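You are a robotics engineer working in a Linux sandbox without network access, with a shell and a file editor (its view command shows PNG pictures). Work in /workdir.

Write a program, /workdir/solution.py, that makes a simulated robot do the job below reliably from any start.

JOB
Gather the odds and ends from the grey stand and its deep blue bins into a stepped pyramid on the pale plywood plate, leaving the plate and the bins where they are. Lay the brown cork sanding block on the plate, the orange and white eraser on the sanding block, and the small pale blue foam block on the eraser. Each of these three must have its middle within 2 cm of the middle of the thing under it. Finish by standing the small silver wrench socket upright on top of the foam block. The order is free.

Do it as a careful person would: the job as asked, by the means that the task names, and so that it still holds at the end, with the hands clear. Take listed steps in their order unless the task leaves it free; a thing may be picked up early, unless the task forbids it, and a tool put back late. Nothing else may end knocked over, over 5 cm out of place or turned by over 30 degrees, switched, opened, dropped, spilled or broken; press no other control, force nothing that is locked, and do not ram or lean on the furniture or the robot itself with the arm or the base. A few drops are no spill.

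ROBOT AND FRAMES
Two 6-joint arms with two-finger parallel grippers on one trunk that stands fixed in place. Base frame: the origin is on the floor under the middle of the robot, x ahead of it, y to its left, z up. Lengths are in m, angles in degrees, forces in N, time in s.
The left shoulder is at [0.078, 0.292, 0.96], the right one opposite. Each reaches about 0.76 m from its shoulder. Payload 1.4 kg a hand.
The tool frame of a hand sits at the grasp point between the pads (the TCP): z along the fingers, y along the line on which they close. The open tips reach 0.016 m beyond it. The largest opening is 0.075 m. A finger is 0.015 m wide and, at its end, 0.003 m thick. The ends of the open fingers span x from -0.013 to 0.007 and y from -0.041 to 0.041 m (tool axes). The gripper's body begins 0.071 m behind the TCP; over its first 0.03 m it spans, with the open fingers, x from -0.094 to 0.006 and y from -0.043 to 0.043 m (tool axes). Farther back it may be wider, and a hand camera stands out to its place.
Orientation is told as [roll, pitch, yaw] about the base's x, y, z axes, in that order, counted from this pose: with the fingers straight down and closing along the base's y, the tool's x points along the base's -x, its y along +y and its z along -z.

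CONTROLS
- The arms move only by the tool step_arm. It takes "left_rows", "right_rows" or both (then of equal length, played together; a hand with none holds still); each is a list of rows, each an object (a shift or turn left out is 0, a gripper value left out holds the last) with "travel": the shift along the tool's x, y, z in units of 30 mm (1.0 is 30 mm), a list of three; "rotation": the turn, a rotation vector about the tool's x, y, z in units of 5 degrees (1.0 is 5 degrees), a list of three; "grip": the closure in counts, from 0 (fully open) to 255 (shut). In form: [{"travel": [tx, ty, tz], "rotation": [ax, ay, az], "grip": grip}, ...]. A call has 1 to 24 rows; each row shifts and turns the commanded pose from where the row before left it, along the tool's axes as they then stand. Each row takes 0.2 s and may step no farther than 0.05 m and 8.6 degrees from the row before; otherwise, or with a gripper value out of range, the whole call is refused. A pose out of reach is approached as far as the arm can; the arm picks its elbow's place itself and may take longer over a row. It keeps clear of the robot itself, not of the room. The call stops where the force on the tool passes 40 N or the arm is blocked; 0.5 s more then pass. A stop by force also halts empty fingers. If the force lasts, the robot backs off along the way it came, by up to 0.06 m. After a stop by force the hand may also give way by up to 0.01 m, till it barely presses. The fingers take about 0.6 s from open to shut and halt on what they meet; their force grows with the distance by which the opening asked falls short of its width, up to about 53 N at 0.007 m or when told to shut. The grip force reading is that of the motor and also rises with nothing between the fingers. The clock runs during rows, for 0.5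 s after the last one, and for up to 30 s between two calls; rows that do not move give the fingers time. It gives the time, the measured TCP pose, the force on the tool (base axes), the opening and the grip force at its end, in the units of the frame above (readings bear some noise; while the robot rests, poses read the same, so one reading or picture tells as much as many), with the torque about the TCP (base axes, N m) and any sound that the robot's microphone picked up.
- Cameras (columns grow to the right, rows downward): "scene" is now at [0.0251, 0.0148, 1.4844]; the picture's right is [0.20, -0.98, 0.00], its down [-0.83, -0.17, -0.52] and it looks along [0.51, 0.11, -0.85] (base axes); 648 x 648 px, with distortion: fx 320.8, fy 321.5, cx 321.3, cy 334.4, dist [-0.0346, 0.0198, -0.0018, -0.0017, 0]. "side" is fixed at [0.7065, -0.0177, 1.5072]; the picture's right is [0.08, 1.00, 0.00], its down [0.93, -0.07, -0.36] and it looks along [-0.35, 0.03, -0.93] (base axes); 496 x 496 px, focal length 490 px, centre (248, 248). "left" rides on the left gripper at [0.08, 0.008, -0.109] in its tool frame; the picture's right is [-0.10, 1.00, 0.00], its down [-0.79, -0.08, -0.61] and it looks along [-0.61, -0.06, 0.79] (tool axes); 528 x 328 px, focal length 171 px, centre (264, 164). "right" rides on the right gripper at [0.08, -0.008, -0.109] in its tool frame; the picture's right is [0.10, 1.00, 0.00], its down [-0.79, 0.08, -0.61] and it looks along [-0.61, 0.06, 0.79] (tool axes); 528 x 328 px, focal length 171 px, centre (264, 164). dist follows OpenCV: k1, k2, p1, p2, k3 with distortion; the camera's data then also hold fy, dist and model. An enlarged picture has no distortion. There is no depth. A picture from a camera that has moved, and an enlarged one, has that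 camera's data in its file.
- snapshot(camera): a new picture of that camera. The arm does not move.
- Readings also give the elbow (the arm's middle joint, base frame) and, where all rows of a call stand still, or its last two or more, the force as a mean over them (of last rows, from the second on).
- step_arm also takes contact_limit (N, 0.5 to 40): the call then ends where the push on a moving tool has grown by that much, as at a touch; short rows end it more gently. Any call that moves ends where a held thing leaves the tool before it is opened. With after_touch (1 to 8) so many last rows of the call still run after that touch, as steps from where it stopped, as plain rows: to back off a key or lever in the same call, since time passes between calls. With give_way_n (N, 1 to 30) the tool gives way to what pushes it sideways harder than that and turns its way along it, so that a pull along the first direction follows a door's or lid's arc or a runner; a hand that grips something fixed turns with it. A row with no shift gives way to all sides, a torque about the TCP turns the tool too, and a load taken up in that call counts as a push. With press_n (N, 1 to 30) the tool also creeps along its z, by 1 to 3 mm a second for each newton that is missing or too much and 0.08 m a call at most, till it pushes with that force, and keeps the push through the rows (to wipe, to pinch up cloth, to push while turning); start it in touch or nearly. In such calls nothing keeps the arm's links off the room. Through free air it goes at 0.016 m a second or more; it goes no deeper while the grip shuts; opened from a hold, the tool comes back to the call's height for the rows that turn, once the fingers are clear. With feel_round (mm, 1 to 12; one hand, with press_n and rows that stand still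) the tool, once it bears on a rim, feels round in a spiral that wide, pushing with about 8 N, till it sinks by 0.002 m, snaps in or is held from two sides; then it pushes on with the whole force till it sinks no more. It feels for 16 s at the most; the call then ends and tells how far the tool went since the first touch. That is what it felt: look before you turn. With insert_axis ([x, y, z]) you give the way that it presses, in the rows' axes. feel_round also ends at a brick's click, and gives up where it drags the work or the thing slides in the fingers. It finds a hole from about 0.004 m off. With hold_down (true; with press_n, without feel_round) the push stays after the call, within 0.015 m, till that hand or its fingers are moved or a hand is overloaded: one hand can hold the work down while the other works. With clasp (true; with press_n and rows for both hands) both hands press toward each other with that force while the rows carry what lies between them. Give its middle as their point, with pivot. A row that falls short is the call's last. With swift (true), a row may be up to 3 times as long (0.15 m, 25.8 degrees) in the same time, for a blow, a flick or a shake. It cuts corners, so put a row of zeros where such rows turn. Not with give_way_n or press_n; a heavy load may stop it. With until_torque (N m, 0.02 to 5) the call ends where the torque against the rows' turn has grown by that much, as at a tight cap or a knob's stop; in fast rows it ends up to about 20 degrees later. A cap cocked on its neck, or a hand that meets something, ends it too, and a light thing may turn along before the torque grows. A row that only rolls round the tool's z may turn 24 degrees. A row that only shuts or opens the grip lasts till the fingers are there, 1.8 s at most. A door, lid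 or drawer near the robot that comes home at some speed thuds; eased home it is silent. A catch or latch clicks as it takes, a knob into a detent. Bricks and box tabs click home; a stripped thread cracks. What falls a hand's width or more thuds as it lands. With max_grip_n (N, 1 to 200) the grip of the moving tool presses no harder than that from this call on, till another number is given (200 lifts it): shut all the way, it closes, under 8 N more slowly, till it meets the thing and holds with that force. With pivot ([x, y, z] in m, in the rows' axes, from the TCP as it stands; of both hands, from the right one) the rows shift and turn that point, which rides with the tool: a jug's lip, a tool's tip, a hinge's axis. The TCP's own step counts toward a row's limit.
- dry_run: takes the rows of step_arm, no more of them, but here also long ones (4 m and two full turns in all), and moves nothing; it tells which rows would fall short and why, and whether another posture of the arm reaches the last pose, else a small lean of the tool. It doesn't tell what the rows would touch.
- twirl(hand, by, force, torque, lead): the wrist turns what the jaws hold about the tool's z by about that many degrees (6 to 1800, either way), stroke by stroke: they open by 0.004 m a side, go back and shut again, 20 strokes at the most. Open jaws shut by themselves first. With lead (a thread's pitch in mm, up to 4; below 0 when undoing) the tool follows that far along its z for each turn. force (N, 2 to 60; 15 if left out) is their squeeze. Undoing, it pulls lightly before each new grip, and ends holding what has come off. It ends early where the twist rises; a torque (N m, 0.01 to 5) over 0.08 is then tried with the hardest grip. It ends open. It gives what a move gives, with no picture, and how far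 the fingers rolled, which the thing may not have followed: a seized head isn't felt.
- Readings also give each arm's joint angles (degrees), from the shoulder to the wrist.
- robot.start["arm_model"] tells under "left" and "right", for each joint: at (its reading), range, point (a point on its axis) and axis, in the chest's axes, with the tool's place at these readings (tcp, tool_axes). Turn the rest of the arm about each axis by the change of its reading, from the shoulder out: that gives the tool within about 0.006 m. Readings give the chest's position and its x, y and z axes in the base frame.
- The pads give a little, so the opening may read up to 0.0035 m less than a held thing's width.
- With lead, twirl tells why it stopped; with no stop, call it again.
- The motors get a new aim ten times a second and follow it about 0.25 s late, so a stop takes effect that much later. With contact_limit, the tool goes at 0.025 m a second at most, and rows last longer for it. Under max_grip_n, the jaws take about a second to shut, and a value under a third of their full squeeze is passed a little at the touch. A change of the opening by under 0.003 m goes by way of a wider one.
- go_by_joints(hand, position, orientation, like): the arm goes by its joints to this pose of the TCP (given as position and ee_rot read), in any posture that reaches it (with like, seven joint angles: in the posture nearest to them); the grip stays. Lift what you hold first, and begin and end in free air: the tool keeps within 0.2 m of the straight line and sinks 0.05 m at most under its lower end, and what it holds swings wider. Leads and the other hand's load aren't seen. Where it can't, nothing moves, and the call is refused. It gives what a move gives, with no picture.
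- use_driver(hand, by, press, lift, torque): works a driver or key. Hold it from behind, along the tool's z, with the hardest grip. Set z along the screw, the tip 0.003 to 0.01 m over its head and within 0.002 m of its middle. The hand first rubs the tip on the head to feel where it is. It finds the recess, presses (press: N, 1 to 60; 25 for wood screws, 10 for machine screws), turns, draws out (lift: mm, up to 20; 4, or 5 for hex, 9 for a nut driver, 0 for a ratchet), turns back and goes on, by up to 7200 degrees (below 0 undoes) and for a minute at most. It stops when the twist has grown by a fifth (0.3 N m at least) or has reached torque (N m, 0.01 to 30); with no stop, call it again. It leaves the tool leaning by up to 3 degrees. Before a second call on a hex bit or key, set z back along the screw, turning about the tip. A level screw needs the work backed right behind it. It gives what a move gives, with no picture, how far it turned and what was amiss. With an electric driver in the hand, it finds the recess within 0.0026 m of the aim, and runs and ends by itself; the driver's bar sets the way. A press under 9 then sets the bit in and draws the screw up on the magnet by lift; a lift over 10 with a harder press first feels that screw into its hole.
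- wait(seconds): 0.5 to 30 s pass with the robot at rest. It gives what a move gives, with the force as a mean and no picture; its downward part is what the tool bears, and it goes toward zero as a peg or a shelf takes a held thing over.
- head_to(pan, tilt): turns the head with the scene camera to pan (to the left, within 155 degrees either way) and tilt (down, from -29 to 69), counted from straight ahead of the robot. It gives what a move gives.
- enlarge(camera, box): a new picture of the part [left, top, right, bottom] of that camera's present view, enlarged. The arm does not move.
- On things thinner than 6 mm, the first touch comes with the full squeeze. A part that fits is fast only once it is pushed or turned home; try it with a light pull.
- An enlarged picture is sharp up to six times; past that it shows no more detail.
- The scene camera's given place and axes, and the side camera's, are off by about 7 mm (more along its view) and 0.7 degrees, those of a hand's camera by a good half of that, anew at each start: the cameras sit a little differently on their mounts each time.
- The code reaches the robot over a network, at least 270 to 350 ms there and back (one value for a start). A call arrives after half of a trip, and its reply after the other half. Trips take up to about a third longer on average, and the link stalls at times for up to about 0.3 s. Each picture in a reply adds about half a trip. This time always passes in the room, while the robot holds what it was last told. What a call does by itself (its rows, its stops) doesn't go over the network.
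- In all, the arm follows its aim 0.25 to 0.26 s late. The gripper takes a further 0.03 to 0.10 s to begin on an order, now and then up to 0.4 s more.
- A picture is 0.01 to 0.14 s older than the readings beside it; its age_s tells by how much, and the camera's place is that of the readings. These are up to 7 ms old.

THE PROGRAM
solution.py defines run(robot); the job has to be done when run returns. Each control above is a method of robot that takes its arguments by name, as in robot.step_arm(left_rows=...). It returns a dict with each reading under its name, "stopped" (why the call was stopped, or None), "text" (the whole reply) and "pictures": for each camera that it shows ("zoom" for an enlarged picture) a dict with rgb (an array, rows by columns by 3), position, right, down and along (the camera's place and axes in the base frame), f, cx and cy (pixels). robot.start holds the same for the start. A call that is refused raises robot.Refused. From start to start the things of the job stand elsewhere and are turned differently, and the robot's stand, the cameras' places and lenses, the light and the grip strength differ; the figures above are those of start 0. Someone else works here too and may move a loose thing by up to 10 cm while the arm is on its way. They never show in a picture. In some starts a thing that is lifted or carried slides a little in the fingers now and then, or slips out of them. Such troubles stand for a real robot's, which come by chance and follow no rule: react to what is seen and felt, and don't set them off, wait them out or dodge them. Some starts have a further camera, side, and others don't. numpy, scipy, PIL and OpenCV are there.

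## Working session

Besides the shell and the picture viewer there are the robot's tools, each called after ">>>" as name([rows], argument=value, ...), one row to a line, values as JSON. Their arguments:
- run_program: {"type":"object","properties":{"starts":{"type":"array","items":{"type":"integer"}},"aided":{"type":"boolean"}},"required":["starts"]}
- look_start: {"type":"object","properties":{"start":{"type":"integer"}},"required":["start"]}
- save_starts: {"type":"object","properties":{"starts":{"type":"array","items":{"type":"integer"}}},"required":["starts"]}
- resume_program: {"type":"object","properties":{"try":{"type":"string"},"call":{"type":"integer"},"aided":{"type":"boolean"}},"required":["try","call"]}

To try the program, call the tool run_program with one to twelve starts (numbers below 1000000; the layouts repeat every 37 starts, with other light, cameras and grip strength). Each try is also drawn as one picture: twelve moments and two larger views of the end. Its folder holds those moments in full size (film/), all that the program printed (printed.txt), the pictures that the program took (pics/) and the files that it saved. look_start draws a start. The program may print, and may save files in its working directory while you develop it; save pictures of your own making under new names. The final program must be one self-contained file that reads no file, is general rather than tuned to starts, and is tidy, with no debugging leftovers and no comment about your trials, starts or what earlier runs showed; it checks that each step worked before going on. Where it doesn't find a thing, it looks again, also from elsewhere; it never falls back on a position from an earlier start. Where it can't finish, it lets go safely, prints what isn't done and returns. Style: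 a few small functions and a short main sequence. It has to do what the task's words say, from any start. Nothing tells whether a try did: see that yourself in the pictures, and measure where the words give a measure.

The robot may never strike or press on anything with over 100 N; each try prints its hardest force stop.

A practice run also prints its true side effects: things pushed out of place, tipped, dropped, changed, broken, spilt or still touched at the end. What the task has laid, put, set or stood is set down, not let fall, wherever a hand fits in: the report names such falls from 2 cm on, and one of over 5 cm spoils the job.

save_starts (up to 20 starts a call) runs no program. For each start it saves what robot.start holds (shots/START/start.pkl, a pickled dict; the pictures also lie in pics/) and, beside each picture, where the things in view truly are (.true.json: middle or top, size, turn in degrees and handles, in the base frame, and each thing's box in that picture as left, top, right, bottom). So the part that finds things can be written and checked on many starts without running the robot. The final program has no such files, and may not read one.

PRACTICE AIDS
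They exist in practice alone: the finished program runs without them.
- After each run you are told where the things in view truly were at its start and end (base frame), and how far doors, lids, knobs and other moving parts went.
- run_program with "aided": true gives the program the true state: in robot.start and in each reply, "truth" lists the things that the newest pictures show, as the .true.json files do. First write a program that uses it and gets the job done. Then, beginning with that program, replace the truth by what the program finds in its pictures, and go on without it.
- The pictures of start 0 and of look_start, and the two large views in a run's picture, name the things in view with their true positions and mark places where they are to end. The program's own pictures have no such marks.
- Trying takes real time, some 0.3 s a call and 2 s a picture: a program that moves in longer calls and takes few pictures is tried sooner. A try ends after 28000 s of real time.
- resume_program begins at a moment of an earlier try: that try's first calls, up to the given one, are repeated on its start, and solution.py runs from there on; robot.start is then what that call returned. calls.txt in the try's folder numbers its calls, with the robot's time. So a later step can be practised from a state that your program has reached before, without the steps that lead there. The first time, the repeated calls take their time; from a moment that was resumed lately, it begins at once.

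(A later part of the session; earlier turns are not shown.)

```bash
cd /workdir && cat src/d_cell.py
```

```text
# ---------------------------------------------------------------- seeing the work

SIDES = np.array([np.eye(3), about(0, 180), about(0, 90), about(0, -90), about(1, 90), about(1, -90)])
RESTS = {"bin": [0], "plate": [0], "block": [0, 2], "eraser": [0, 2], "foam": [0, 2, 4], "socket": [0, 2]}
RESTING = spread(0.02, 0.0003, 0.2, 8.0)  # doubt about a thing just found lying flat


def rests_on(thing, support):
    return abs(thing.foot - support.top) < 0.004 and support.covers(thing.middle)


class Cell:
    """The robot and what it knows of the things on the stand."""

    def __init__(self, robot):
        self.robot, self.belief = robot, Belief()
        self.head = Head(robot, self.belief)
        self.arms = [Arm(robot, hand, self.belief) for hand in ("left", "right")]
        self.things, self.bins, self.stand, self.lost_at = {}, [], None, []
        self.handled = set()  # kinds that may have fallen on another side

    def others(self, thing=None):
        return [other for other in [*self.things.values(), *self.bins] if other is not thing]

    def boxes(self, but=None, grow=0.0):
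        return [box for other in [*self.others(), self.stand] if other not in (but, None) for box in other.boxes(grow)]

    def screens(self, thing):
        """The boxes that may hide a thing; what it lies on does not."""
        return [(pose, half) for pose, half in self.boxes(self.things.get(thing.kind, thing), 0.001)
                if pose[2, 3] + np.abs(pose[2, :3]) @ half > thing.foot + 0.006]

    def bounds(self):
        """Boxes for what hems the work in."""
        return placed(pose_of(), [BELOW, TRUNK]) + (placed(self.stand.pose, [RACK, WALL]) if self.stand else [])

    def enter(self, thing, covariance):
        self.belief.loosen(thing, covariance, keep=0.0)
        if thing.kind == "bin":
            self.bins.append(thing)
        else:
            self.things[thing.kind] = thing

    def forget(self, thing):
        if thing.kind == "bin":
            self.bins.remove(thing)
        else:
            self.things.pop(thing.kind, None)

    def lose(self, thing):
        """Forgets a thing and notes where to look for it first."""
        self.forget(thing)
        spot = thing.middle
        for other in self.bins:
            if other.covers(thing.middle):
                self.belief.loosen(other, spread(0.006, 0.0003, 0.2, 2.0))
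                spot = other.middle
        if all(length((spot - other)[:2]) > 0.06 for other in self.lost_at):
            self.lost_at.append(spot)

    def load_on(self, thing):
        return [other for other in self.things.values() if rests_on(other, thing)]

    def doubt_stack(self):
        """Allows for the things on the plate having been nudged, the uppermost most of all."""
        for thing in self.others(self.things.get("plate")):
            if thing.kind != "bin" and thing.foot > STAND_TOP + 0.008:
                self.belief.loosen(thing, spread(0.004, 0.0002, 0.1, 4.0) * (0.08 if self.load_on(thing) else 1))

    def ground(self, kind, points):
        """The height of what a thing of this kind would lie on at these points."""
        height = np.full(points.shape[:-1], STAND_TOP)
        below = [] if kind == "bin" else self.bins + [self.things[k] for k in STACK[:STACK.index(kind)] if k in self.things]
        for other in below:
            top = STAND_TOP + BIN_FLOOR if other.kind == "bin" else other.top
            height = np.where(other.covers(points), np.maximum(height, top), height)
        return height


def is_good(found, least=1.0):
    return found.contrast > 0.3 * least and found.strength > 0.3 * least


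def observe(cell, source, view, thing, least=1.0):
    """Looks for a thing where it is believed to be and learns from it. Tells if it was there."""
    view.pose = source.camera()
    links = {part: -lever(thing.middle - view.eye) @ link for part, link in source.camera_errors().items()}
    links[thing] = np.eye(6)
    prior = cell.belief.doubt(links) + spread(0.0007, 0.0007, 0.3, 0.4)
    found = fit(view, thing, cell.screens(thing), prior)
    if not is_good(found, least) or found.twist @ np.linalg.solve(prior, found.twist) > 40:
        return False
    cell.belief.update(links, prior, found)
    view.pose = source.camera()
    return True


def share_in_view(cell, view, thing):
    """How much of the thing's own colour, and of its surroundings, the picture should show."""
    return min(in_view(view, points, cell.screens(thing)).mean() for points in thing.marks(view.eye, thing.pose, 0.001))


def likely_spots(cell, view, model, area):
    """Places in an area for the thing's middle at which the picture has its colour."""
    spacing = np.clip(0.2 * np.median(model.half), 0.002, 0.008)
    spots = grid(*(np.arange(low, high, spacing) for low, high in area.T), [0])
    spots = spots[cell.stand.covers(spots, 0.02)] if cell.stand else spots
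    spots[:, 2] = cell.ground(model.kind, spots) + model.extent(UP)
    if model.kind == "socket":
        return socket_spots(cell, view, model, spots)
    near = cv2.dilate(np.nan_to_num(view.likeness(model.colour)[..., 0]), np.ones((9, 9)))
    return spots[sample(near, view.pixels(spots)) > 0.5]


def socket_spots(cell, view, model, spots):
    """The free spots that stand out from a ring round them, but for those in a bin that is none of ours."""
    lift, radii, share = (model.half[2], (0.013, 0.02), 0.74) if model.colour == "hole" else (0.0, (0.034, 0.03), 0.6)

    def ring(colour, radius, count):
        offsets = radius * about(2, np.arange(count) * 360 / count)[:, :, 0] + lift * UP
        return sample(view.likeness(colour), view.pixels(spots[:, None] + offsets))[..., 0]

    for radius, count in zip(radii, (4, 12)):
        spots = spots[(ring(model.colour, 0, 1) - ring(model.colour, radius, count) > 0.25).mean(1) > share]
    if not len(spots):
        return spots
    foreign = np.nan_to_num(ring("bin", 0.02, 12)).mean(1) > 0.4
    for other in cell.bins:
        foreign &= ~other.covers(spots, 0.05)
    free = distance_to(cell.boxes(), np.float32(spots + 0.003 * UP)) > 0.006
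    return spots[free & ~foreign & ~hidden_by(cell.boxes(), view.eye, spots + lift * UP)]


def candidates(cell, view, kind, area, rest):
    """The poses within an area, resting on the side `rest`, that best match the picture's colours."""
    model = make_thing(kind, pose_of(axes=rest))
    spots = likely_spots(cell, view, model, area)
    if not len(spots):
        return []
    yaws = [0] if model.colour == "hole" else np.arange(0, 360 if kind == "eraser" else 180, 15)
    scores, centre = [], spots.mean(0)
    for yaw in yaws:
        marks = model.marks(view.eye, pose_of(centre, about(2, yaw) @ rest), 1.5 / view.scale(centre))
        marks = [points[::len(points) // 36 + 1] - centre for points in marks]
        scores.append(view.contrast(model.colour, *(view.pixels(spots[:, None] + points) for points in marks)))
    best, poses = np.max(scores, 0), []
    for _ in range(6):
        index = np.argmax(best)
        if best[index] > 0.25:
            poses.append(pose_of(spots[index], about(2, yaws[np.argmax(scores, 0)[index]]) @ rest))
        best[length(spots - spots[index]) < min(model.half[1] + 0.005, 0.04)] = 0
    turns = {"bin": (0, 180), "glint": range(0, 180, 30)}.get(model.colour, [0])
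    return [pose_of(pose[:3, 3], about(2, yaw) @ pose[:3, :3]) for pose in poses for yaw in turns]


def search(cell, view, kind, area):
    """What in an area may be a thing of this kind, the best first."""
    finds, rests = [], RESTS[kind] if kind in cell.handled else [0]
    for pose in [pose for rest in SIDES[rests] for pose in candidates(cell, view, kind, area, rest)]:
        thing = make_thing(kind, pose)
        for _ in range(2):
            found = fit(view, thing, cell.screens(thing), spread(0.006, 0.003, 0.5, 8.0))
            thing.correct(found.twist * (1, 1, 0, 0, 0, 1))
        thing.pose[2, 3] += cell.ground(kind, thing.middle) - thing.foot
        taken = kind == "bin" and any(other.covers(thing.middle, 0.06) for other in cell.bins)
        if is_good(found) and not taken:
            finds.append((min(found.contrast, 1.0) + 2 * found.strength + 0.06 * abs(pose[2, 2]), thing))
    return [thing for _, thing in sorted(finds, key=lambda find: -find[0])]


def locate(cell, source, view, kind, area):
    """Finds a thing in a picture and takes it into the belief. Tells if it was found."""
    view.pose = source.camera()
    finds = search(cell, view, kind, area)
    for _ in range(3):
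        if finds:
            best, spot = finds[:1], finds[0].middle
            finds = [other for other in finds if length(other.middle - spot) > 0.02]
            if max(SIZES[kind]) < 0.08:
                view = source.close_up(corners(around(spot, 0.06)))
                best = search(cell, view, kind, around(spot, 0.025))[:1]
            for thing in best:
                cell.enter(thing, RESTING)
                if observe(cell, source, view, thing, 1.45 if thing.colour == "hole" else 1.3):
                    return True
                cell.forget(thing)
    return False


def locate_stand(cell, view):
    """The bins stand in a row along the stand, which tells where to look for its corner."""
    cell.stand = Stand(cell.bins)
    cell.belief.loosen(cell.stand, spread(0.035, 0.0003, 0.1, 2.0))
    observe(cell, cell.head, view, cell.stand, 0.7)


def corners(area):
    return grid(*area.T, [STAND_TOP])


def around(point, reach):
    return point[:2] + np.array([[-reach], [reach]])


def refit_held(arm, view):
    """Finds how the held thing now sits between the fingers: as before, slid down and swung, or askew."""
    down, fits = -arm.pose()[2, :3] * (1, 0, 1), []
    for slide, swing, play, skew, bonus in ((0, 0, 0.0015, 0.015, 0.06), (0.006, -0.16, 0.0015, 0.015, 0),
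                                            (0.006, 0, 0.0015, 0.015, 0), (0.006, 0.16, 0.0015, 0.015, 0),
                                            (0.003, 0, 0.006, 0.12, -0.15)):
        thing = make_thing(arm.held.kind, nudged(arm.held.pose, np.r_[slide * down, 0, swing, 0]))
        found = fit(view, thing, [], np.diag(np.array([play, 0.0005, play, skew, 25 * play, skew]) ** 2))
        if is_good(found, 1.3):
            fits.append((found.strength + 0.3 * min(found.contrast, 1) + bonus, nudged(thing.pose, found.twist)))
    if fits:
        arm.held.pose = max(fits, key=lambda item: item[0])[1]


def is_amiss(cell, source, view, thing):
    """Whether a thing that was not made out is truly gone from its place, or only half hidden."""
    share = share_in_view(cell, view, thing)
    if share > 0.6:
        cell.belief.loosen(thing, spread(0.008, 0.001, 1.0, 8.0))
        return not observe(cell, source, view, thing, 1.2)
    return share > 0.3 and colour_fit(view, thing, cell.screens(thing), spread(0.002, 0.002, 0.5, 2.0))[1] < 0.25


def look(cell, arm, wanted=None):
    """Takes a hand camera picture and learns from all it shows. The wanted thing must not be amiss."""
    picture = cell.robot.snapshot(camera=arm.hand)["pictures"][arm.hand]
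    view = arm.view(picture, cell.things["plate"].middle if "plate" in cell.things else WORK_AREA.mean(0))
    if arm.held:
        refit_held(arm, view)
    arm.hide_load(view)
    unseen = []
    for thing in sorted(cell.others(), key=lambda other: (other is not wanted, other.kind == "bin", length(other.middle - view.eye))):
        if view.scale(thing.middle) > 400 and share_in_view(cell, view, thing) > 0.25:
            if not observe(cell, arm, view, thing, 1.0 if thing is wanted else 1.3) and thing.kind != "bin":
                unseen.append(thing)
    if wanted in unseen and is_amiss(cell, arm, view, wanted):
        for thing in sorted(unseen, key=lambda other: -other.top):
            if thing is wanted or (not cell.load_on(thing) and is_amiss(cell, arm, view, thing)):
                cell.lose(thing)
        raise Trouble(f"the {wanted.kind} is not where it was")
    return view
```

```bash
cd /workdir && cat src/e_plan.py
```

```text
# ---------------------------------------------------------------- planning

Grip = namedtuple("Grip", "pose contact forward width cost")
Plan = namedtuple("Plan", "cost arm opening grasp release")  # the tool in the thing's frame; the thing at its goal
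NO_PLAN = Plan(np.inf, None, None, None, None)
GRIP_FORCE = {"block": 50, "eraser": 25, "foam": 20, "socket": 30}


def points_along(*path):
    return np.vstack([np.linspace(a, b, int(length(np.subtract(b, a)) / 0.005) + 2) for a, b in zip(path, path[1:])])


@functools.lru_cache(maxsize=32)
def finger_points(opening):
    """Points on the long inner edges of the fingers, which sweep in as they close."""
    return np.vstack([points_along(*edge[1:]) for finger in Fingers(opening, pose_of()).corners for edge in finger[::2]])


@functools.lru_cache(maxsize=32)
def hand_points(arm, opening):
    """Points on the edges of fingers, body, motor and camera in the tool frame."""
    parts = [arm.mount[:3, 3] + (0.007, 0, -0.017) + 0.012 * grid(*[(-1, 0, 1)] * 3) @ arm.mount[:3, :3].T,
             points_along((-0.014, 0, -0.121), (0.08, 0, -0.121)), points_along((-0.09, 0, -0.09), (-0.09, 0, -0.125))]
    for (inner, back, tip, front), side in zip(Fingers(opening, pose_of()).corners, (1, -1)):
        parts += [points_along(*back), points_along(*front), points_along(back[4], front[4]),
                  points_along(inner[0], tip[0]), inner[1:2], tip[1:2],
                  points_along(back[5] * (1, 0, 1), back[5]), points_along(front[5] * (1, 0, 1), front[5]),
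                  points_along((-0.094, side * 0.043, -0.095), (0.006, side * 0.043, -0.095)),
                  points_along((-0.044, side * 0.031, -0.095), (-0.044, side * 0.031, -0.2))]
    return np.vstack(parts)


def obstacles(cell, but=None):
    return cell.boxes(but) + cell.bounds()


def yaw_of(axes):
    """The heading of the x axis or, if that stands steeply, of the y axis."""
    return np.degrees(np.arctan2(*axes[1::-1, 0 if abs(axes[2, 0]) < 0.7 else 1]))


def crowding(poses, points, boxes):
    """Cost of coming near boxes: the fingertips need 3 mm, the rest of the hand 14 mm."""
    wanted = np.float32(np.interp(-points[:, 2], (-0.012, 0.045), (0.003, 0.014)))
    room = (distance_to(boxes, np.float32(apply(poses, points))) / wanted).reshape(len(poses), -1).min(1)
    return np.where(room > 0.1, 10 * (1 - np.minimum(room, 1)) ** 2, np.inf)


def strain(arm, poses):
    """Cost of working near the arm's limits, at these poses and on the way down to them."""
    cost, steep = np.full(poses.shape[:-2], np.inf), poses[..., 2, 2] < -0.45
    margin = np.minimum(arm.margin(poses[steep]), arm.margin(raised(poses[steep], 0.13)) + 3)
    swing = length(poses[steep][:, :3, 1] - arm.pose()[:3, 1])
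    cost[steep] = np.where(margin > 0, 2 * ramp(margin, 16, 0) ** 2 + 0.15 * swing + arm.dread(poses[steep]), np.inf)
    return cost


def grip_places(thing, reach):
    """How far from its middle a thing of this half length may be gripped, and the costs."""
    play = reach - 0.011
    shifts = np.linspace(-play, play, 2 * int(play / 0.0095) + 1) if play > 0.0095 else [0.0]
    end = {0.006 - reach: 1.2} if thing.kind in ("eraser", "foam") else {}
    return {**{shift: (shift / 0.035) ** 2 for shift in shifts}, **end}


def grips_on(thing):
    """Ways to hold a thing squarely as it lies."""
    upright = thing.kind == "socket" and abs(thing.pose[2, 2]) > 0.7
    for heading in about(2, np.arange(0, 360, 15) if upright else yaw_of(thing.pose) + np.arange(0, 360, 90)):
        forward, width = heading[:, 0], 2 * thing.extent(heading[:, 1])
        places = grip_places(thing, thing.extent(forward)) if width < WIDEST - 0.008 else {}
        for pitch, (shift, cost) in itertools.product(range(-44, 57, 4), places.items()):
            axes, slope = heading @ about(1, -pitch) @ FINGERS_DOWN, np.radians(pitch)
            sunk = (grip_depth(thing) - 0.008 * abs(np.sin(slope))) / 2
            contact = np.r_[(thing.middle + shift * forward)[:2], thing.top - sunk]
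            pad = np.array([-0.003, 0, 0.016]) - np.array([0.1, 0, 1]) * sunk / np.cos(slope)
            yield Grip(pose_of(contact - axes @ pad, axes), contact, forward, width, cost + (pitch / (25 if upright else 45)) ** 2)


def grip_depth(thing):
    return 0.65 * (thing.top - thing.foot) + 0.001


def leaning_grasps(thing, grip, opening):
    """The grip rolled, turned or made shallower, as beside a wall; the closing fingers square the thing."""
    roll, yaw, lift = grid(np.arange(-18, 19, 3), (-24, -16, -8, -4, 0, 4, 8, 16, 24), (0, 0.005)).T
    slant, depth = np.abs(np.sin(np.radians(roll))) / 2, grip_depth(thing)
    lift += np.maximum(0, opening * slant - (thing.top - thing.foot - depth - 0.001))
    bite = depth - lift - grip.width * slant
    leans = about(2, yaw) @ turn(np.radians(roll)[:, None] * grip.forward)
    poses = pose_of(grip.contact + lift[:, None] * UP, leans) @ pose_of(-grip.contact) @ grip.pose
    costs = (roll / 10) ** 2 + (yaw / 13) ** 2 + 100 * lift + 4 * ramp(bite, 0.007, 0.003) ** 2
    return poses[bite > 0.003], costs[bite > 0.003]


def openings_for(width):
    """How far the fingers may open round a thing, and the cost of leaving it little room."""
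    return {min(WIDEST, width + 2 * play): cost for play, cost in ((0.0045, 1.0), (0.007, 0.4), (0.015, 0.0))}


class Goal:
    """Where a thing is to be set down: in the middle of another thing, or at a spot on the stand."""

    def __init__(self, support=None, base=None, spot=None):
        self.support, self.base, self.spot = support, base, spot

    @property
    def middle(self):
        """The middle of the support, drawn inward where that overhangs the base on which it lies."""
        if not self.base:
            return self.support.middle if self.support else self.spot
        offset = (self.support.middle - self.base.middle) @ self.base.pose[:3, :3]
        safe = np.maximum(self.base.half - 0.011, 0)
        return self.support.middle - self.base.pose[:3, :3] @ (offset - np.clip(offset, -safe, safe)) / 2

    @property
    def level(self):
        return self.support.top if self.support else STAND_TOP

    def pose(self, kind, axes):
        """The thing's pose there for axes relative to the support."""
        axes = about(2, yaw_of(self.support.pose) if self.support else 0) @ axes
        foot = np.r_[self.middle[:2], self.level]
        return pose_of(foot + np.multiply.outer(np.abs(axes[..., 2, :]) @ SIZES[kind] / 2, UP), axes)

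    def turns(self, kind):
        """The ways in which the thing may lie there, and their costs: flat and in line is best."""
        sides, yaws = SIDES[:2] if self.support else SIDES, np.arange(0, 360, 15)
        askew = np.abs(np.sin(np.radians(yaws))) * (0.0 if kind == "socket" or not self.support else 0.8)
        costs = askew[:, None] + np.array([0.0, 2.0, 6.0, 6.0, 6.0, 6.0])[:len(sides)]
        return (about(2, yaws)[:, None] @ sides).reshape(-1, 3, 3), costs.ravel()


def cheapest(poses, costs, *shapes):
    """Cost and index of the best pose, counting the worst crowding of the shapes, each (points, boxes)."""
    best, order = (np.inf, 0), np.argsort(costs)
    for batch in np.split(order, (8, 32, 96)):
        batch = batch[costs[batch] < best[0]]
        if len(batch):
            best = min(best, *zip(costs[batch] + np.max([crowding(poses[batch], *shape) for shape in shapes], 0), batch))
    return best


def releasing(kind, goal, axes, holds):
    """Tool poses that set a thing down with the tool at `holds` in its frame, and its fall if the tips stick out."""
    poses = goal.pose(kind, axes) @ holds
    tips = apply(poses, grid(FINGER[0, 1:3], (-0.02, 0.02), FINGER[:1, 0]))
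    falls = np.maximum(goal.level + 0.002 - tips[..., 2].min(-1), 0)
    return raised(poses, falls[..., None]), falls


def release_options(arm, kind, goal, holds):
    """Tool poses for all the ways in which the thing may lie at the goal, and their costs."""
    axes, costs = goal.turns(kind)
    poses, falls = releasing(kind, goal, axes, holds[..., None, :, :])
    return poses, costs + strain(arm, poses) + np.where(falls < 0.015, 600 * falls, np.inf)


class Planner:
    """Finds how one of these arms can take a thing, as it now lies, to a goal in one grip."""

    def __init__(self, cell, thing, arms):
        self.thing, self.arms, self.grips = thing, arms, list(grips_on(thing))
        self.to_thing = np.linalg.inv(thing.pose)
        self.holds = self.to_thing @ np.array([grip.pose for grip in self.grips])
        self.everything, self.others = obstacles(cell), obstacles(cell, thing)
        self.grasps = {}

    def grasp(self, arm, k, opening):
        """Cost and pose of the best way to get the fingers round the thing for a grip."""
        if (arm, k, opening) not in self.grasps:
            poses, costs = leaning_grasps(self.thing, self.grips[k], opening)
            cost, index = cheapest(poses, costs + strain(arm, poses), (hand_points(arm, opening), self.everything),
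                                   (finger_points(self.grips[k].width), self.others))
            self.grasps[arm, k, opening] = cost, self.to_thing @ poses[index]
        return self.grasps[arm, k, opening]

    def easiest(self, limit):
        """The least cost of gripping the thing at all, if that is under the limit."""
        for arm, (k, grip) in itertools.product(self.arms, sorted(enumerate(self.grips), key=lambda item: item[1].cost)):
            for opening, tight in openings_for(grip.width).items():
                if grip.cost + tight < limit:
                    limit = min(limit, grip.cost + tight + self.grasp(arm, k, opening)[0])
        return limit

    def plan(self, goal):
        best, options = NO_PLAN, []
        for arm in self.arms:
            releases, costs = release_options(arm, self.thing.kind, goal, self.holds)
            options += [(grip.cost + tight + costs[k], arm, k, opening, releases[k])
                        for k, grip in enumerate(self.grips) for opening, tight in openings_for(grip.width).items()]
        for costs, arm, k, opening, releases in sorted(options, key=lambda option: option[0].min()):
            if costs.min() >= best.cost:
                break
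            cost, grasp = self.grasp(arm, k, opening)
            if cost + costs.min() < best.cost:
                cost, index = cheapest(releases, cost + costs, (hand_points(arm, opening), self.others),
                                       (finger_points(self.grips[k].width), self.others))
                if cost < best.cost:
                    best = Plan(cost, arm, opening, grasp, goal.pose(self.thing.kind, goal.turns(self.thing.kind)[0][index]))
        return best


def free_spots(cell, thing, near):
    """Goals on clear parts of the stand, those near a point first."""
    spots = apply(cell.stand.pose, grid(*(np.arange(-reach, reach, 0.01) for reach in cell.stand.half[:2] - 0.07), [0]))
    spots[:, 2] = STAND_TOP
    spots = spots[distance_to(cell.boxes(thing, 0.02), np.float32(spots)) > thing.half.max()]
    spots = spots[cell.ground("plate", spots) == STAND_TOP]
    for _ in range(8):
        if len(spots):
            spot = spots[np.argmin(length(spots - near))]
            spots = spots[length(spots - spot) > 0.06]
            yield Goal(spot=spot)


def plan_route(cell, planner, goal):
    """The first leg of the best way to the goal: straight there or, to grip anew, by way of the stand."""
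    thing, plan = planner.thing, planner.plan(goal) if goal else NO_PLAN
    cost, route = plan.cost, (plan, goal)
    for stop in free_spots(cell, thing, cell.things["plate"].middle) if cost > 4.5 else ():
        first = planner.plan(stop)
        if first.cost + 1.5 < cost:
            with supposing(thing, first.release):
                total = first.cost + 1.5 + (Planner(cell, thing, cell.arms).plan(goal).cost if goal else 0.0)
            if total < cost:
                cost, route = total, (first, stop)
    return route


@contextlib.contextmanager
def supposing(thing, pose):
    lying, thing.pose = thing.pose, pose
    yield
    thing.pose = lying


def room_round(cell, thing, pose):
    """How far the thing at this pose is from the others, and from the walls of the bin that it is in."""
    points = np.float32(apply(pose, grid((-1, 1), (-1, 1), (-1, 1)) * thing.half))
    rooms = [distance_to(cell.boxes(thing), points)]
    for other in cell.bins:
        outside = distance_to([(other.pose, other.half + UP)], points)
        rooms.append(-outside - BIN_WALL if other.covers(thing.middle) else outside)
    return np.min(rooms)


def pushes_on(cell, thing):
    """Straight pushes with a fingertip that does not slide: its start, its end, and where the thing ends."""
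    inertia = (np.sum(thing.half ** 2) - thing.extent(UP) ** 2) / 3.5
    least = min(0.003, room_round(cell, thing, thing.pose) - 0.002)
    for yaw, along, slant in grid(yaw_of(thing.pose) + np.arange(0, 360, 90), np.linspace(-0.8, 0.8, 5), (-35, -18, 0, 18, 35)):
        (inward, sideways, _), step = about(2, yaw).T, 0.005 * about(2, yaw + slant)[:, 0]
        point = thing.middle - inward * thing.extent(inward) + along * sideways * thing.extent(sideways)
        pose, start = thing.pose, point - 0.012 * inward
        for count in range(1, 15):
            offset = point - pose[:3, 3]
            spin = np.degrees(np.cross(offset, step)[2] / (inertia + offset @ offset))
            pose, point, slant = pose_of(point + step, about(2, spin)) @ pose_of(-point) @ pose, point + step, slant - spin
            if abs(slant) > 45 or room_round(cell, thing, pose) < max(least, 0.001):
                break
            if count >= 5 and count % 3 == 2:
                yield start, point - 1.2 * step, pose


def awkwardness(cell, thing, pose):
    """A rough cost for gripping the thing at this pose: how near it is to others, how askew in a bin."""
    askew = sum(np.sin(2 * np.radians(yaw_of(pose) - yaw_of(other.pose))) ** 2 for other in cell.bins if other.covers(pose[:3, 3]))
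    return 6 * ramp(room_round(cell, thing, pose), 0.04, 0.0) ** 2 + 2 * askew


def pushing_poses(cell, thing, arm, start, end):
    """Cost and tool poses, from start to end, of the best way to lead the shut fingertips along a push."""
    yaw, pitch, roll = grid(np.arange(0, 360, 15), np.arange(-36, 49, 12), np.arange(-30, 31, 6)).T
    axes = about(2, yaw + yaw_of(cell.bins[0].pose)) @ about(0, roll) @ about(1, -pitch) @ FINGERS_DOWN
    height = thing.foot + 0.003 + np.abs(axes[:, 2, :2]) @ (0.0075, 0.004)
    tips = np.linspace(start, end, 3) * (1, 1, 0) + height[:, None, None] * UP
    poses = pose_of(tips - (axes @ (-0.0025, 0, 0.016))[:, None], axes[:, None])
    costs, points = (pitch / 45) ** 2 + (roll / 30) ** 2 + strain(arm, poses).max(1), hand_points(arm, 0.0)
    usable = np.isfinite(costs)
    if usable.any():
        costs[usable] += crowding(poses[usable, 0], points, thing.boxes())
    cost, index = cheapest(poses, costs, (points, obstacles(cell, thing)))
    return cost, poses[index]


def plan_push(cell, thing, limit):
    """An arm and its poses in the thing's frame for a push after which a grip costs less than the limit."""
    pushes = sorted(((awkwardness(cell, thing, push[2]) + 10 * length(push[1] - push[0]), *push)
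                     for push in pushes_on(cell, thing)), key=lambda push: push[0])
    best, tried = None, []
    for rough, start, end, pose in pushes[:200]:
        if len(tried) > 8 or rough > limit:
            break
        if any(length(twist_between(pose, other) * (1, 1, 0, 0, 0, 0.03)) < 0.018 for other in tried):
            continue
        cost, poses, arm = min(((*pushing_poses(cell, thing, arm, start, end), arm) for arm in cell.arms), key=lambda way: way[0])
        if cost / 2 < limit:
            tried.append(pose)
            with supposing(thing, pose):
                total = cost / 2 + Planner(cell, thing, cell.arms).easiest(limit - cost / 2)
            if total < limit - 0.01:
                best, limit = (arm, np.linalg.inv(thing.pose) @ poses), total
    return best
```

```bash
cd /workdir && cat src/f_work.py; cat tail.py
```

```text
# ---------------------------------------------------------------- moving things

def swept_points(arm):
    """Points of the hand and of what it holds, in the tool frame."""
    load = apply(arm.held.pose, grid(*[np.linspace(-1, 1, 5)] * 3) * arm.held.half) if arm.held else np.zeros((0, 3))
    return np.vstack([hand_points(arm, arm.opening), load])


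def is_clear(cell, arm, poses, gap=0.025):
    points = np.float32(apply(poses, swept_points(arm)))
    return (points[..., 2].min() > STAND_TOP + gap and distance_to(cell.boxes(), points).min() > gap
            and distance_to(cell.bounds(), points).min() > 0)


def best_slant(cell, arm, pose):
    """The drift that leaves the hand most room from bins and furniture on its way up from a pose."""
    slants = grid(*[np.linspace(-0.15, 0.15, 7)] * 2, [0])
    poses = raised(pose, np.arange(0.04, 0.17, 0.015)[:, None], slants[:, None])
    walls = [box for other in [*cell.bins, cell.stand] if other for box in other.boxes()] + cell.bounds()[1:]
    room = distance_to(walls, np.float32(apply(poses, swept_points(arm))))
    costs = (ramp(room.min(2), 0.025, -0.005) ** 2 + ramp(arm.margin(poses), 5, 0)).sum(1)
    return slants[np.argmin(costs + 0.5 * length(slants))]


def way_up(cell, arm, pose, least, gap=0.025):
    """Poses from this one up to where the hand is well clear of everything."""
    lifts = np.arange(0, 0.25, 0.005)
    poses = raised(pose, lifts[:, None], best_slant(cell, arm, pose))
    last = next((k for k, lift in enumerate(lifts) if lift >= least and is_clear(cell, arm, poses[k], gap)), len(lifts))
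    return poses[:last + 1]


def hovering(cell, arm, pose, least=0.06, gap=0.025):
    return way_up(cell, arm, pose, least, gap)[-1]


def is_near(arm, pose):
    """Whether the hand is about over or under a pose, and turned like it."""
    way = twist_between(arm.pose(), pose)
    return length(way[:2]) < 0.008 and length(way[3:]) < 0.1


def back_off(cell, arm, least=0.0):
    path = way_up(cell, arm, arm.pose(), least)
    if len(path) > 2:
        arm.follow(arm.angles_for(path[1:]), 0.015)


def travel(cell, arm, goal):
    """By the joints to a pose in free air, no higher on the way than need be."""
    start = arm.pose()
    for level in np.arange(min(start[2, 3], goal[2, 3]), 1.1, 0.02):
        up, over = (raised(pose, max(0.0, level - pose[2, 3])) for pose in (start, goal))
        sweep = np.linspace(arm.angles_for(up), arm.angles_for(over), 30)
        if is_clear(cell, arm, arm.pose_at(sweep[1:]), 0.02):
            return arm.follow(np.vstack([arm.angles_for(straight(start, up)), sweep, arm.angles_for(straight(over, goal))]))
    raise Trouble(f"the {arm.hand} arm has no clear way")


def park(cell, arm):
    """Out of the head camera's view and the other arm's way."""
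    goal = pose_of((0.34, 0.3 * arm.side, 1.08), about(1, -40) @ FINGERS_DOWN)
    if length((arm.pose() - goal)[:3, 3]) > 0.04:
        back_off(cell, arm)
        travel(cell, arm, goal)


def descend(cell, arm, target, stops):
    """Down toward target() in stages, each (height above it, the thing that must be in view there)."""
    slant = best_slant(cell, arm, target())
    for height, wanted in stops:
        if arm.pose()[2, 3] > target()[2, 3] + height + 0.012:
            arm.move(raised(target(), height, slant))
            look(cell, arm, wanted)
        arm.settle(raised(target(), min(height, arm.pose()[2, 3] - target()[2, 3]), slant), 0.001 + 0.03 * height)


def make_way(cell, arm):
    park(cell, cell.arms[arm is cell.arms[0]])
    back_off(cell, arm)


def push(cell, thing, arm, poses):
    """Leads the shut fingertips through these poses, given in the thing's frame, to move it into the open."""
    make_way(cell, arm)
    arm.grip(0.0, 10)
    travel(cell, arm, hovering(cell, arm, thing.pose @ poses[0], gap=0.039))
    look(cell, arm, thing)
    descend(cell, arm, lambda: thing.pose @ poses[0], [(0.07, thing), (0.025, thing)])
    start, _, end = thing.pose @ poses
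    cell.lose(thing)
    cell.handled.add(thing.kind)
    for pose in (start, end, straight(end, start, 8)[1]):
        arm.move(pose, 0.006, free=False)
    back_off(cell, arm)


def hover_to_grip(cell, thing, plan, goal):
    """Brings the hand over the thing, looks, and plans again with what it saw."""
    arm = plan.arm
    make_way(cell, arm)
    for gap, last in ((0.039, False), (0.025, False), (0.025, True)):
        if abs(arm.opening - plan.opening) > 0.003:
            arm.grip(plan.opening)
        travel(cell, arm, hovering(cell, arm, thing.pose @ plan.grasp, gap=gap))
        look(cell, arm, thing)
        limit, plan = plan.cost + 3, plan if last else Planner(cell, thing, [arm]).plan(goal)
        if plan.cost > limit:
            raise Trouble(f"the {thing.kind} is harder to get at than it seemed")
        if is_near(arm, hovering(cell, arm, thing.pose @ plan.grasp)) and abs(arm.opening - plan.opening) < 0.003:
            break
    return plan


def close_on(arm, thing):
    """Shuts the fingers, which centre and square the thing. If they stay wider than it is, it sits askew."""
    arm.grip(0.0, GRIP_FORCE[thing.kind])
    pose, up = np.linalg.inv(arm.pose()) @ thing.pose, arm.pose()[2, :3]
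    face = np.sign(pose[1, :3]) * (np.abs(pose[1, :3]) == np.abs(pose[1, :3]).max())
    if thing.kind == "socket" and not face[2]:
        face = unit(pose[1, :3] * (1, 1, 0))
    excess = arm.opening - 2 * thing.extent(thing.pose[:3, :3] @ face)
    if abs(excess) > 0.006:
        raise Trouble(f"the fingers did not close on the {thing.kind}")
    squaring = np.cross(pose[:3, :3] @ face, (0, 1, 0))
    axes = turn(squaring if excess < 0.0005 else up * (squaring @ up)) @ pose[:3, :3]
    arm.held = make_thing(thing.kind, pose_of(pose[:3, 3] * (1, 0, 1), axes))


def check_hold(arm):
    if arm.has_lost_load():
        kind, arm.held = arm.held.kind, None
        raise Trouble(f"the {kind} has slipped out of the fingers")


def pick(cell, thing, plan):
    arm = plan.arm

    def target():
        return thing.pose @ plan.grasp

    descend(cell, arm, target, [(0.06, thing), (grip_depth(thing) + 0.011, thing)])
    cell.handled.add(thing.kind)
    arm.move(target(), 0.01, free=False)
    look(cell, arm, thing)
    arm.settle(target(), 0.0025, free=False)
    if length((arm.pose() - target())[:3, 3]) > 0.007:
        arm.snags.append(target())
        raise Trouble(f"the fingers did not get round the {thing.kind}")
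    cell.forget(thing)
    close_on(arm, thing)
    back_off(cell, arm, 0.03)
    return arm


def hover_to_release(cell, arm, goal):
    """Carries the held thing over the goal and looks. Gives how it is to lie and how far to open."""
    kind, width = arm.held.kind, arm.opening
    for attempt in range(3):
        poses, costs = release_options(arm, kind, goal, np.linalg.inv(arm.held.pose))
        boxes = obstacles(cell)
        cost, index, opening = min(
            (*cheapest(poses, costs + tight, (hand_points(arm, opening), boxes), (finger_points(width), boxes)), opening)
            for opening, tight in openings_for(width).items())
        if not np.isfinite(cost):
            return None
        over = hovering(cell, arm, poses[index], 0.045)
        if attempt and is_near(arm, over):
            break
        travel(cell, arm, over)
        check_hold(arm)
        look(cell, arm, goal.support)
    return goal.turns(kind)[0][index], opening


def touch_down(arm, pose):
    """Lowers the load until it bears on its support; anew if the arm's friction has made it swerve."""
    for again in (True, True, False):
        arm.move(raised(pose, -0.002), 0.005, free=False)
        if not again or length((arm.pose() - pose)[:2, 3]) < 0.004 + 0.3 * (arm.held.half.max() - 0.0175):
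            break
        arm.move(raised(arm.pose(), 0.008))
        arm.settle(raised(pose, 0.007), 0.0015)


def set_down(cell, arm, goal):
    """Sets the held thing down at the goal or, where this grip does not allow it, on the stand."""
    cell.doubt_stack()
    for goal in itertools.chain([goal] if goal else [], free_spots(cell, arm.held, arm.pose()[:3, 3])):
        choice = hover_to_release(cell, arm, goal)
        if choice:
            break
    else:
        raise Trouble(f"there is no room to set the {arm.held.kind} down")
    thing, (axes, opening) = arm.held, choice

    def target():
        return releasing(thing.kind, goal, axes, np.linalg.inv(thing.pose))[0]

    descend(cell, arm, target, [(0.045, goal.support), (0.01, None)])
    check_hold(arm)
    touch_down(arm, target())
    lying = goal.pose(thing.kind, axes)
    lying[:2, 3] = (arm.pose() @ thing.pose)[:2, 3]
    arm.grip(opening)
    arm.held, thing.pose = None, lying
    cell.enter(thing, spread(0.001, 0.0004, 0.4, 2.0) if goal.support else spread(0.004, 0.0004, 0.4, 4.0))
    cell.doubt_stack()
    back_off(cell, arm, 0.05)
    look(cell, arm, thing)


# ---------------------------------------------------------------- the job

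def missing(cell):
    known = list(cell.things) + [arm.held.kind for arm in cell.arms if arm.held]
    return ["bin"] * (2 - len(cell.bins)) + [kind for kind in STACK if kind not in known]


def viewpoint(cell, arm, spot):
    """Cost and tool pose of this hand's best view down on a spot, ahead of its fingers."""
    yaw, pitch = grid(np.arange(0, 360, 15), (-15, 0, 15, 30)).T
    axes, spot = about(2, yaw) @ about(1, -pitch) @ FINGERS_DOWN, np.r_[spot[:2], STAND_TOP + 0.01]
    eyes = spot - 0.31 * axes @ arm.mount[:3, :3] @ about(0, 22)[:, 2]
    poses, ring = pose_of(eyes - axes @ arm.mount[:3, 3], axes), spot + 0.06 * about(2, np.arange(0, 360, 30))[:, :, 0]
    hidden = np.array([hidden_by(cell.boxes(), eye, ring).mean() for eye in eyes])
    costs = ((pitch + 15) / 30) ** 2 + 10 * hidden + np.where(arm.margin(poses) > 5, 3 * bool(arm.held), np.inf)
    costs += 0.3 * length(twist_between(arm.pose(), poses) * (4, 4, 4, 1, 1, 1)) + arm.dread(poses)
    cost, index = cheapest(poses, costs, (swept_points(arm), obstacles(cell)))
    return cost, poses[index]


def inspect(cell, spot):
    """Searches round a spot with a hand camera."""
    cost, pose, arm = min(((*viewpoint(cell, arm, spot), arm) for arm in cell.arms), key=lambda way: way[0])
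    if cost < np.inf:
        make_way(cell, arm)
        travel(cell, arm, hovering(cell, arm, pose, 0.0))
        view = look(cell, arm)
        for kind in missing(cell):
            locate(cell, arm, view, kind, around(spot, 0.15))


def survey(cell):
    """Finds whatever is not known: where it was last, else with the head camera, else in the bins and all over."""
    while cell.lost_at and missing(cell):
        inspect(cell, cell.lost_at.pop(0))
    cell.lost_at.clear()
    if missing(cell) or not cell.stand:
        for arm in cell.arms:
            park(cell, arm)
        view = cell.head.close_up(corners(WORK_AREA))
        for kind in missing(cell):
            locate(cell, cell.head, view, kind, WORK_AREA)
        if not cell.stand and "bin" not in missing(cell):
            locate_stand(cell, view)
    for spot in [other.middle for other in cell.bins] + list(grid((0.4, 0.62), (0.1, -0.1, -0.3))):
        if missing(cell):
            inspect(cell, spot)
    cell.handled.update(missing(cell))
    return bool(cell.stand) and not missing(cell)


def is_stacked(cell, kind):
    """Whether it lies flat, safely and centred on the thing that belongs under it."""
    thing, support = cell.things.get(kind), cell.things.get(STACK[STACK.index(kind) - 1])
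    return bool(thing and support and rests_on(thing, support) and support.covers(thing.middle, -0.004)
                and length((thing.middle - support.middle)[:2]) < 0.017 and abs(thing.pose[2, 2]) > 0.95)


def not_done(cell):
    return [kind for kind in STACK[1:] if not is_stacked(cell, kind)]


def next_move(cell):
    """The kind to move next and its goal; None for a thing that only has to get out of the way."""
    kind = not_done(cell)[0]
    goal = Goal(*[cell.things[lower] for lower in STACK[:STACK.index(kind)]][:-3:-1])
    for arm in cell.arms:
        if arm.held:
            return arm.held.kind, goal if arm.held.kind == kind else None
    pile = [goal.support, cell.things[kind]]
    for upper in STACK[STACK.index(kind) + 1:]:
        pile += [cell.things[upper]] * any(rests_on(cell.things[upper], lower) for lower in pile)
    return (kind, goal) if len(pile) == 2 else (pile[-1].kind, None)


def move_next(cell):
    kind, goal = next_move(cell)
    arm = next((arm for arm in cell.arms if arm.held), None)
    if arm is None:
        thing = cell.things[kind]
        planner = Planner(cell, thing, cell.arms)
        (plan, goal), cost = plan_route(cell, planner, goal), planner.easiest(15)
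        way = plan_push(cell, thing, cost - 1.5) if cost > 6.5 else None
        if way:
            return push(cell, thing, *way)
        if plan is NO_PLAN:
            cell.lose(thing)
            raise Trouble(f"no hand can take the {kind} where it belongs")
        plan = hover_to_grip(cell, thing, plan, goal)
        try:
            arm = pick(cell, thing, plan)
        except Trouble:
            cell.lose(thing)
            raise
    set_down(cell, arm, goal)


def final_check(cell):
    """With both hands clear, the head camera must see the whole stack."""
    for arm in cell.arms:
        park(cell, arm)
    view = cell.head.close_up(corners(around(cell.things["plate"].middle, 0.1)))
    unseen = [thing for thing in map(cell.things.get, STACK) if not observe(cell, cell.head, view, thing, 0.8)]
    for thing in unseen[::-1]:
        if not cell.load_on(thing) and is_amiss(cell, cell.head, view, thing):
            cell.lose(thing)
    return not not_done(cell)


def recover(cell):
    """After trouble: open empty hands a little and lift both clear."""
    for arm in cell.arms:
        try:
            if arm.held:
                check_hold(arm)
        except Trouble as trouble:
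            print(trouble)
        try:
            if arm.shut and not arm.held:
                arm.grip(min(arm.opening + 0.02, WIDEST))
            back_off(cell, arm)
        except Trouble as trouble:
            print(trouble)


def let_go(cell):
    """Sets down whatever is still held and takes both hands away."""
    for arm in cell.arms * 3:
        try:
            if arm.held:
                set_down(cell, arm, None)
            park(cell, arm)
        except (Trouble, cell.robot.Refused) as trouble:
            print(trouble)
            recover(cell)


def run(robot):
    cell = Cell(robot)
    for _ in range(20):
        try:
            if not any(survey(cell) for _ in range(3)):
                print("Not found:", ", ".join(missing(cell)))
                break
            if not_done(cell):
                move_next(cell)
            elif final_check(cell):
                print("The stack stands.")
                return
        except (Trouble, robot.Refused) as trouble:
            print(trouble)
            recover(cell)
    let_go(cell)
    print("Not stacked:", ", ".join(not_done(cell)))


# ---- debug tail
import pickle as _pk, sys as _sys, types as _ty, io as _io, time as _time, traceback as _tb
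_G = globals()
_m = _ty.ModuleType('solmod'); _sys.modules['solmod'] = _m
for _k, _v in list(_G.items()):
    if isinstance(_v, type) and _v.__module__ == Thing.__module__ or _k in ('Thing', 'Fit', 'Plan'):
        setattr(_m, _k, _v)
for _v in list(vars(_m).values()):
    if isinstance(_v, type): _v.__module__ = 'solmod'
_NM = {'plywood hatch blank':'plate','sanding block':'block','eraser':'eraser','foam offcut':'foam','wrench socket':'socket','tubing bin':'bin0','spares bin':'bin1'}
class _S: calls=[]; t=0; truth={}; cell=None; log=None; n=0; states={}; fits=[]; view=None
np.set_printoptions(precision=1, suppress=True, linewidth=220)
def _log(*a): print(f'[{_S.n:3d} {_S.t:5.1f}]', *a, file=_S.log, flush=True)
class _P(_pk.Pickler):
    def persistent_id(s, o):
        if isinstance(o, _Robot): return 'robot'
        if isinstance(o, np.ndarray) and o.shape == (648, 648, 3): return 'rgb'
def _state():
    b = _io.BytesIO(); _P(b).dump(_S.cell); return b.getvalue()
class _Robot:
    def __init__(s, r): s._r = r; s.start = r.start; s.Refused = r.Refused; s._keep('start', {}, r.start)
    def _keep(s, name, k, r):
        _S.t = r.get('t', _S.t)
        for t in r.get('truth') or []:
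            if t['name'] in _NM:
                o = _S.truth.get(_NM[t['name']])
                if o and length(np.subtract(o['centre'], t['centre'])) > 0.002 and _NM[t['name']] not in [a.held.kind for a in _S.cell.arms if a.held]:
                    _log('   TRUTH moved', _NM[t['name']], np.subtract(t['centre'], o['centre']) * 1000, 'tilt', t.get('tilt'))
                _S.truth[_NM[t['name']]] = t
        c = {a: b for a, b in r.items() if a != 'pictures'}
        c['pictures'] = {n: {**p, 'rgb': cv2.imencode('.png', np.ascontiguousarray(p['rgb']))[1]} for n, p in (r.get('pictures') or {}).items()}
        _S.calls.append((name, k, c, _state() if _S.cell and c['pictures'] else None))
        if r.get('stopped'): _log('   STOPPED', r['stopped'])
        if 'thud' in r.get('text', ''): _log('   THUD')
    def __getattr__(s, name):
        def f(**k):
            r = getattr(s._r, name)(**k); _S.n += 1; s._keep(name, k, r); return r
        return f
def _wrap(owner, name):
    def deco(w):
        old = owner[name] if isinstance(owner, dict) else getattr(owner, name)
        new = lambda *a, **k: w(old, *a, **k)
        owner.__setitem__(name, new) if isinstance(owner, dict) else setattr(owner, name, new)
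    return deco
@_wrap(Cell, '__init__')
def _(old, c, r): old(c, r); _S.cell = c
@_wrap(_G, 'fit')
def _(old, view, thing, boxes, prior):
    f = old(view, thing, boxes, prior); _S.view = view
    P = thing.outline(view.eye, nudged(thing.pose, f.twist))[0]
    P = P[~hidden_by(boxes, view.eye, P.mean(1)) & (((P - view.eye) @ view.pose[:3, 2]).min(1) > .02)]
    _S.fits.append((_S.n, thing.kind, f.contrast, f.strength, f.twist @ np.linalg.solve(prior, f.twist), f.twist, view.pixels(P), is_good(f, 1.3)))
    return f
def _fs(k): return ' '.join(f'{x[1][:3]}:{x[2]:.2f}/{x[3]:.2f}/{x[4]:.0f}' for x in _S.fits[k:][:13])
@_wrap(_G, 'look')
def _(old, cell, arm, wanted=None):
    k = len(_S.fits); p = arm.pose(); w = wanted.middle.copy() if wanted else 0; h = arm.held.pose.copy() if arm.held else None
    try: return old(cell, arm, wanted)
    finally:
        rel = ((wanted.middle - w if wanted else 0) - (arm.pose() - p)[:3, 3]) * 1000
        e = twist_between(h, arm.held.pose) if arm.held else None
        _log('  look', arm.hand[0], f'z{p[2,3]:.3f}', 'jump', rel, '' if e is None else f'held {e[[0,2]]*1000} {np.degrees(e[4]):.1f}', _fs(k))
@_wrap(_G, 'observe')
def _(old, cell, source, view, thing, least=1.0):
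    k = len(_S.fits); r = old(cell, source, view, thing, least)
    if source is cell.head:
        t = _S.truth.get(thing.kind)
        _log('  head', r, _fs(k), thing.middle * 1000, (thing.middle - t['centre']) * 1000 if t else '')
    return r
@_wrap(Arm, 'follow')
def _(old, arm, path, pace=0.03, free=True):
    d = length((arm.pose_at(path[-1]) - arm.pose())[:3, 3])
    try: old(arm, path, pace, free)
    finally: _log('    move', arm.hand[0], f'{d*1000:.0f}', 'miss', (arm.pose() - arm.pose_at(path[-1]))[:3, 3] * 1000)
@_wrap(Arm, 'grip')
def _(old, arm, opening, force=200):
    try: old(arm, opening, force)
    finally:
        t = _S.truth.get(arm.held.kind) if arm.held else None
        _log('    grip', f'{opening:.4f} -> {arm.opening:.4f}', ((arm.pose() @ arm.held.pose)[:3, 3] - t['centre']) * 1000 if t else '')
def _desc(P):
    yaw = np.degrees(np.arctan2(-P[0,1], P[1,1])); R = about(2, -yaw) @ P[:3,:3]
    return f'y{yaw:.0f} p{np.degrees(np.arctan2(R[0,2],-R[2,2])):.0f} r{np.degrees(np.arcsin(P[2,1])):.0f}'
@_wrap(_G, 'hover_to_grip')
def _(old, cell, thing, plan, goal):
    _log('PICK', thing.kind, plan.arm.hand, f'{plan.cost:.1f}', _desc(thing.pose @ plan.grasp), 'to', goal.support.kind if goal.support else goal.spot * 1000)
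    p = old(cell, thing, plan, goal); _log(' plan', f'{p.cost:.1f} w{p.opening*1000:.0f}', _desc(thing.pose @ p.grasp), p.grasp[:3, 3] * 1000); return p
@_wrap(_G, 'set_down')
def _(old, cell, arm, goal):
    k = arm.held.kind; _log('PLACE', k); old(cell, arm, goal)
    if goal and goal.support:
        t, u = _S.truth.get(k), _S.truth.get(goal.support.kind)
        _log('PLACED', k, 'believed', (cell.things[k].middle - goal.support.middle) * 1000, 'true', np.subtract(t['centre'], u['centre']) * 1000 if t and u else '')
@_wrap(_G, 'push')
def _(old, cell, thing, arm, poses):
    W = thing.pose @ poses; _log('PUSH', thing.kind, arm.hand, _desc(W[0]), (W[0, :3, 3] - thing.middle) * 1000, (W[2] - W[0])[:3, 3] * 1000); old(cell, thing, arm, poses)
@_wrap(_G, 'inspect')
def _(old, cell, spot): _log('INSPECT', spot * 1000, missing(cell)); old(cell, spot)
@_wrap(_G, 'locate')
def _(old, cell, source, view, kind, area):
    r = old(cell, source, view, kind, area)
    if source is not cell.head:
        t, u = _S.truth.get(kind), cell.things.get(kind)
        _log('  locate', kind, r, _fs(len(_S.fits) - 1), *((u.middle * 1000, f'yaw{yaw_of(u.pose):.0f}') if u else ()), *(((u.middle - t['centre']) * 1000, t.get('yaw')) if t and u else ()))
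    return r
@_wrap(_G, 'recover')
def _(old, cell): _log('TROUBLE', _sys.exc_info()[1]); old(cell)
_run = run
def run(robot):
    _S.log = open('trace.txt', 'w'); _S.calls = []; _S.fits = []; _S.n = 0; _S.cell = None; _S.truth = {}
    try: _run(_Robot(robot))
    except Exception: _log('CRASH', _tb.format_exc()); raise
    finally: _pk.dump((_S.calls, _S.fits), open('log.pkl', 'wb')); _log('END')
```

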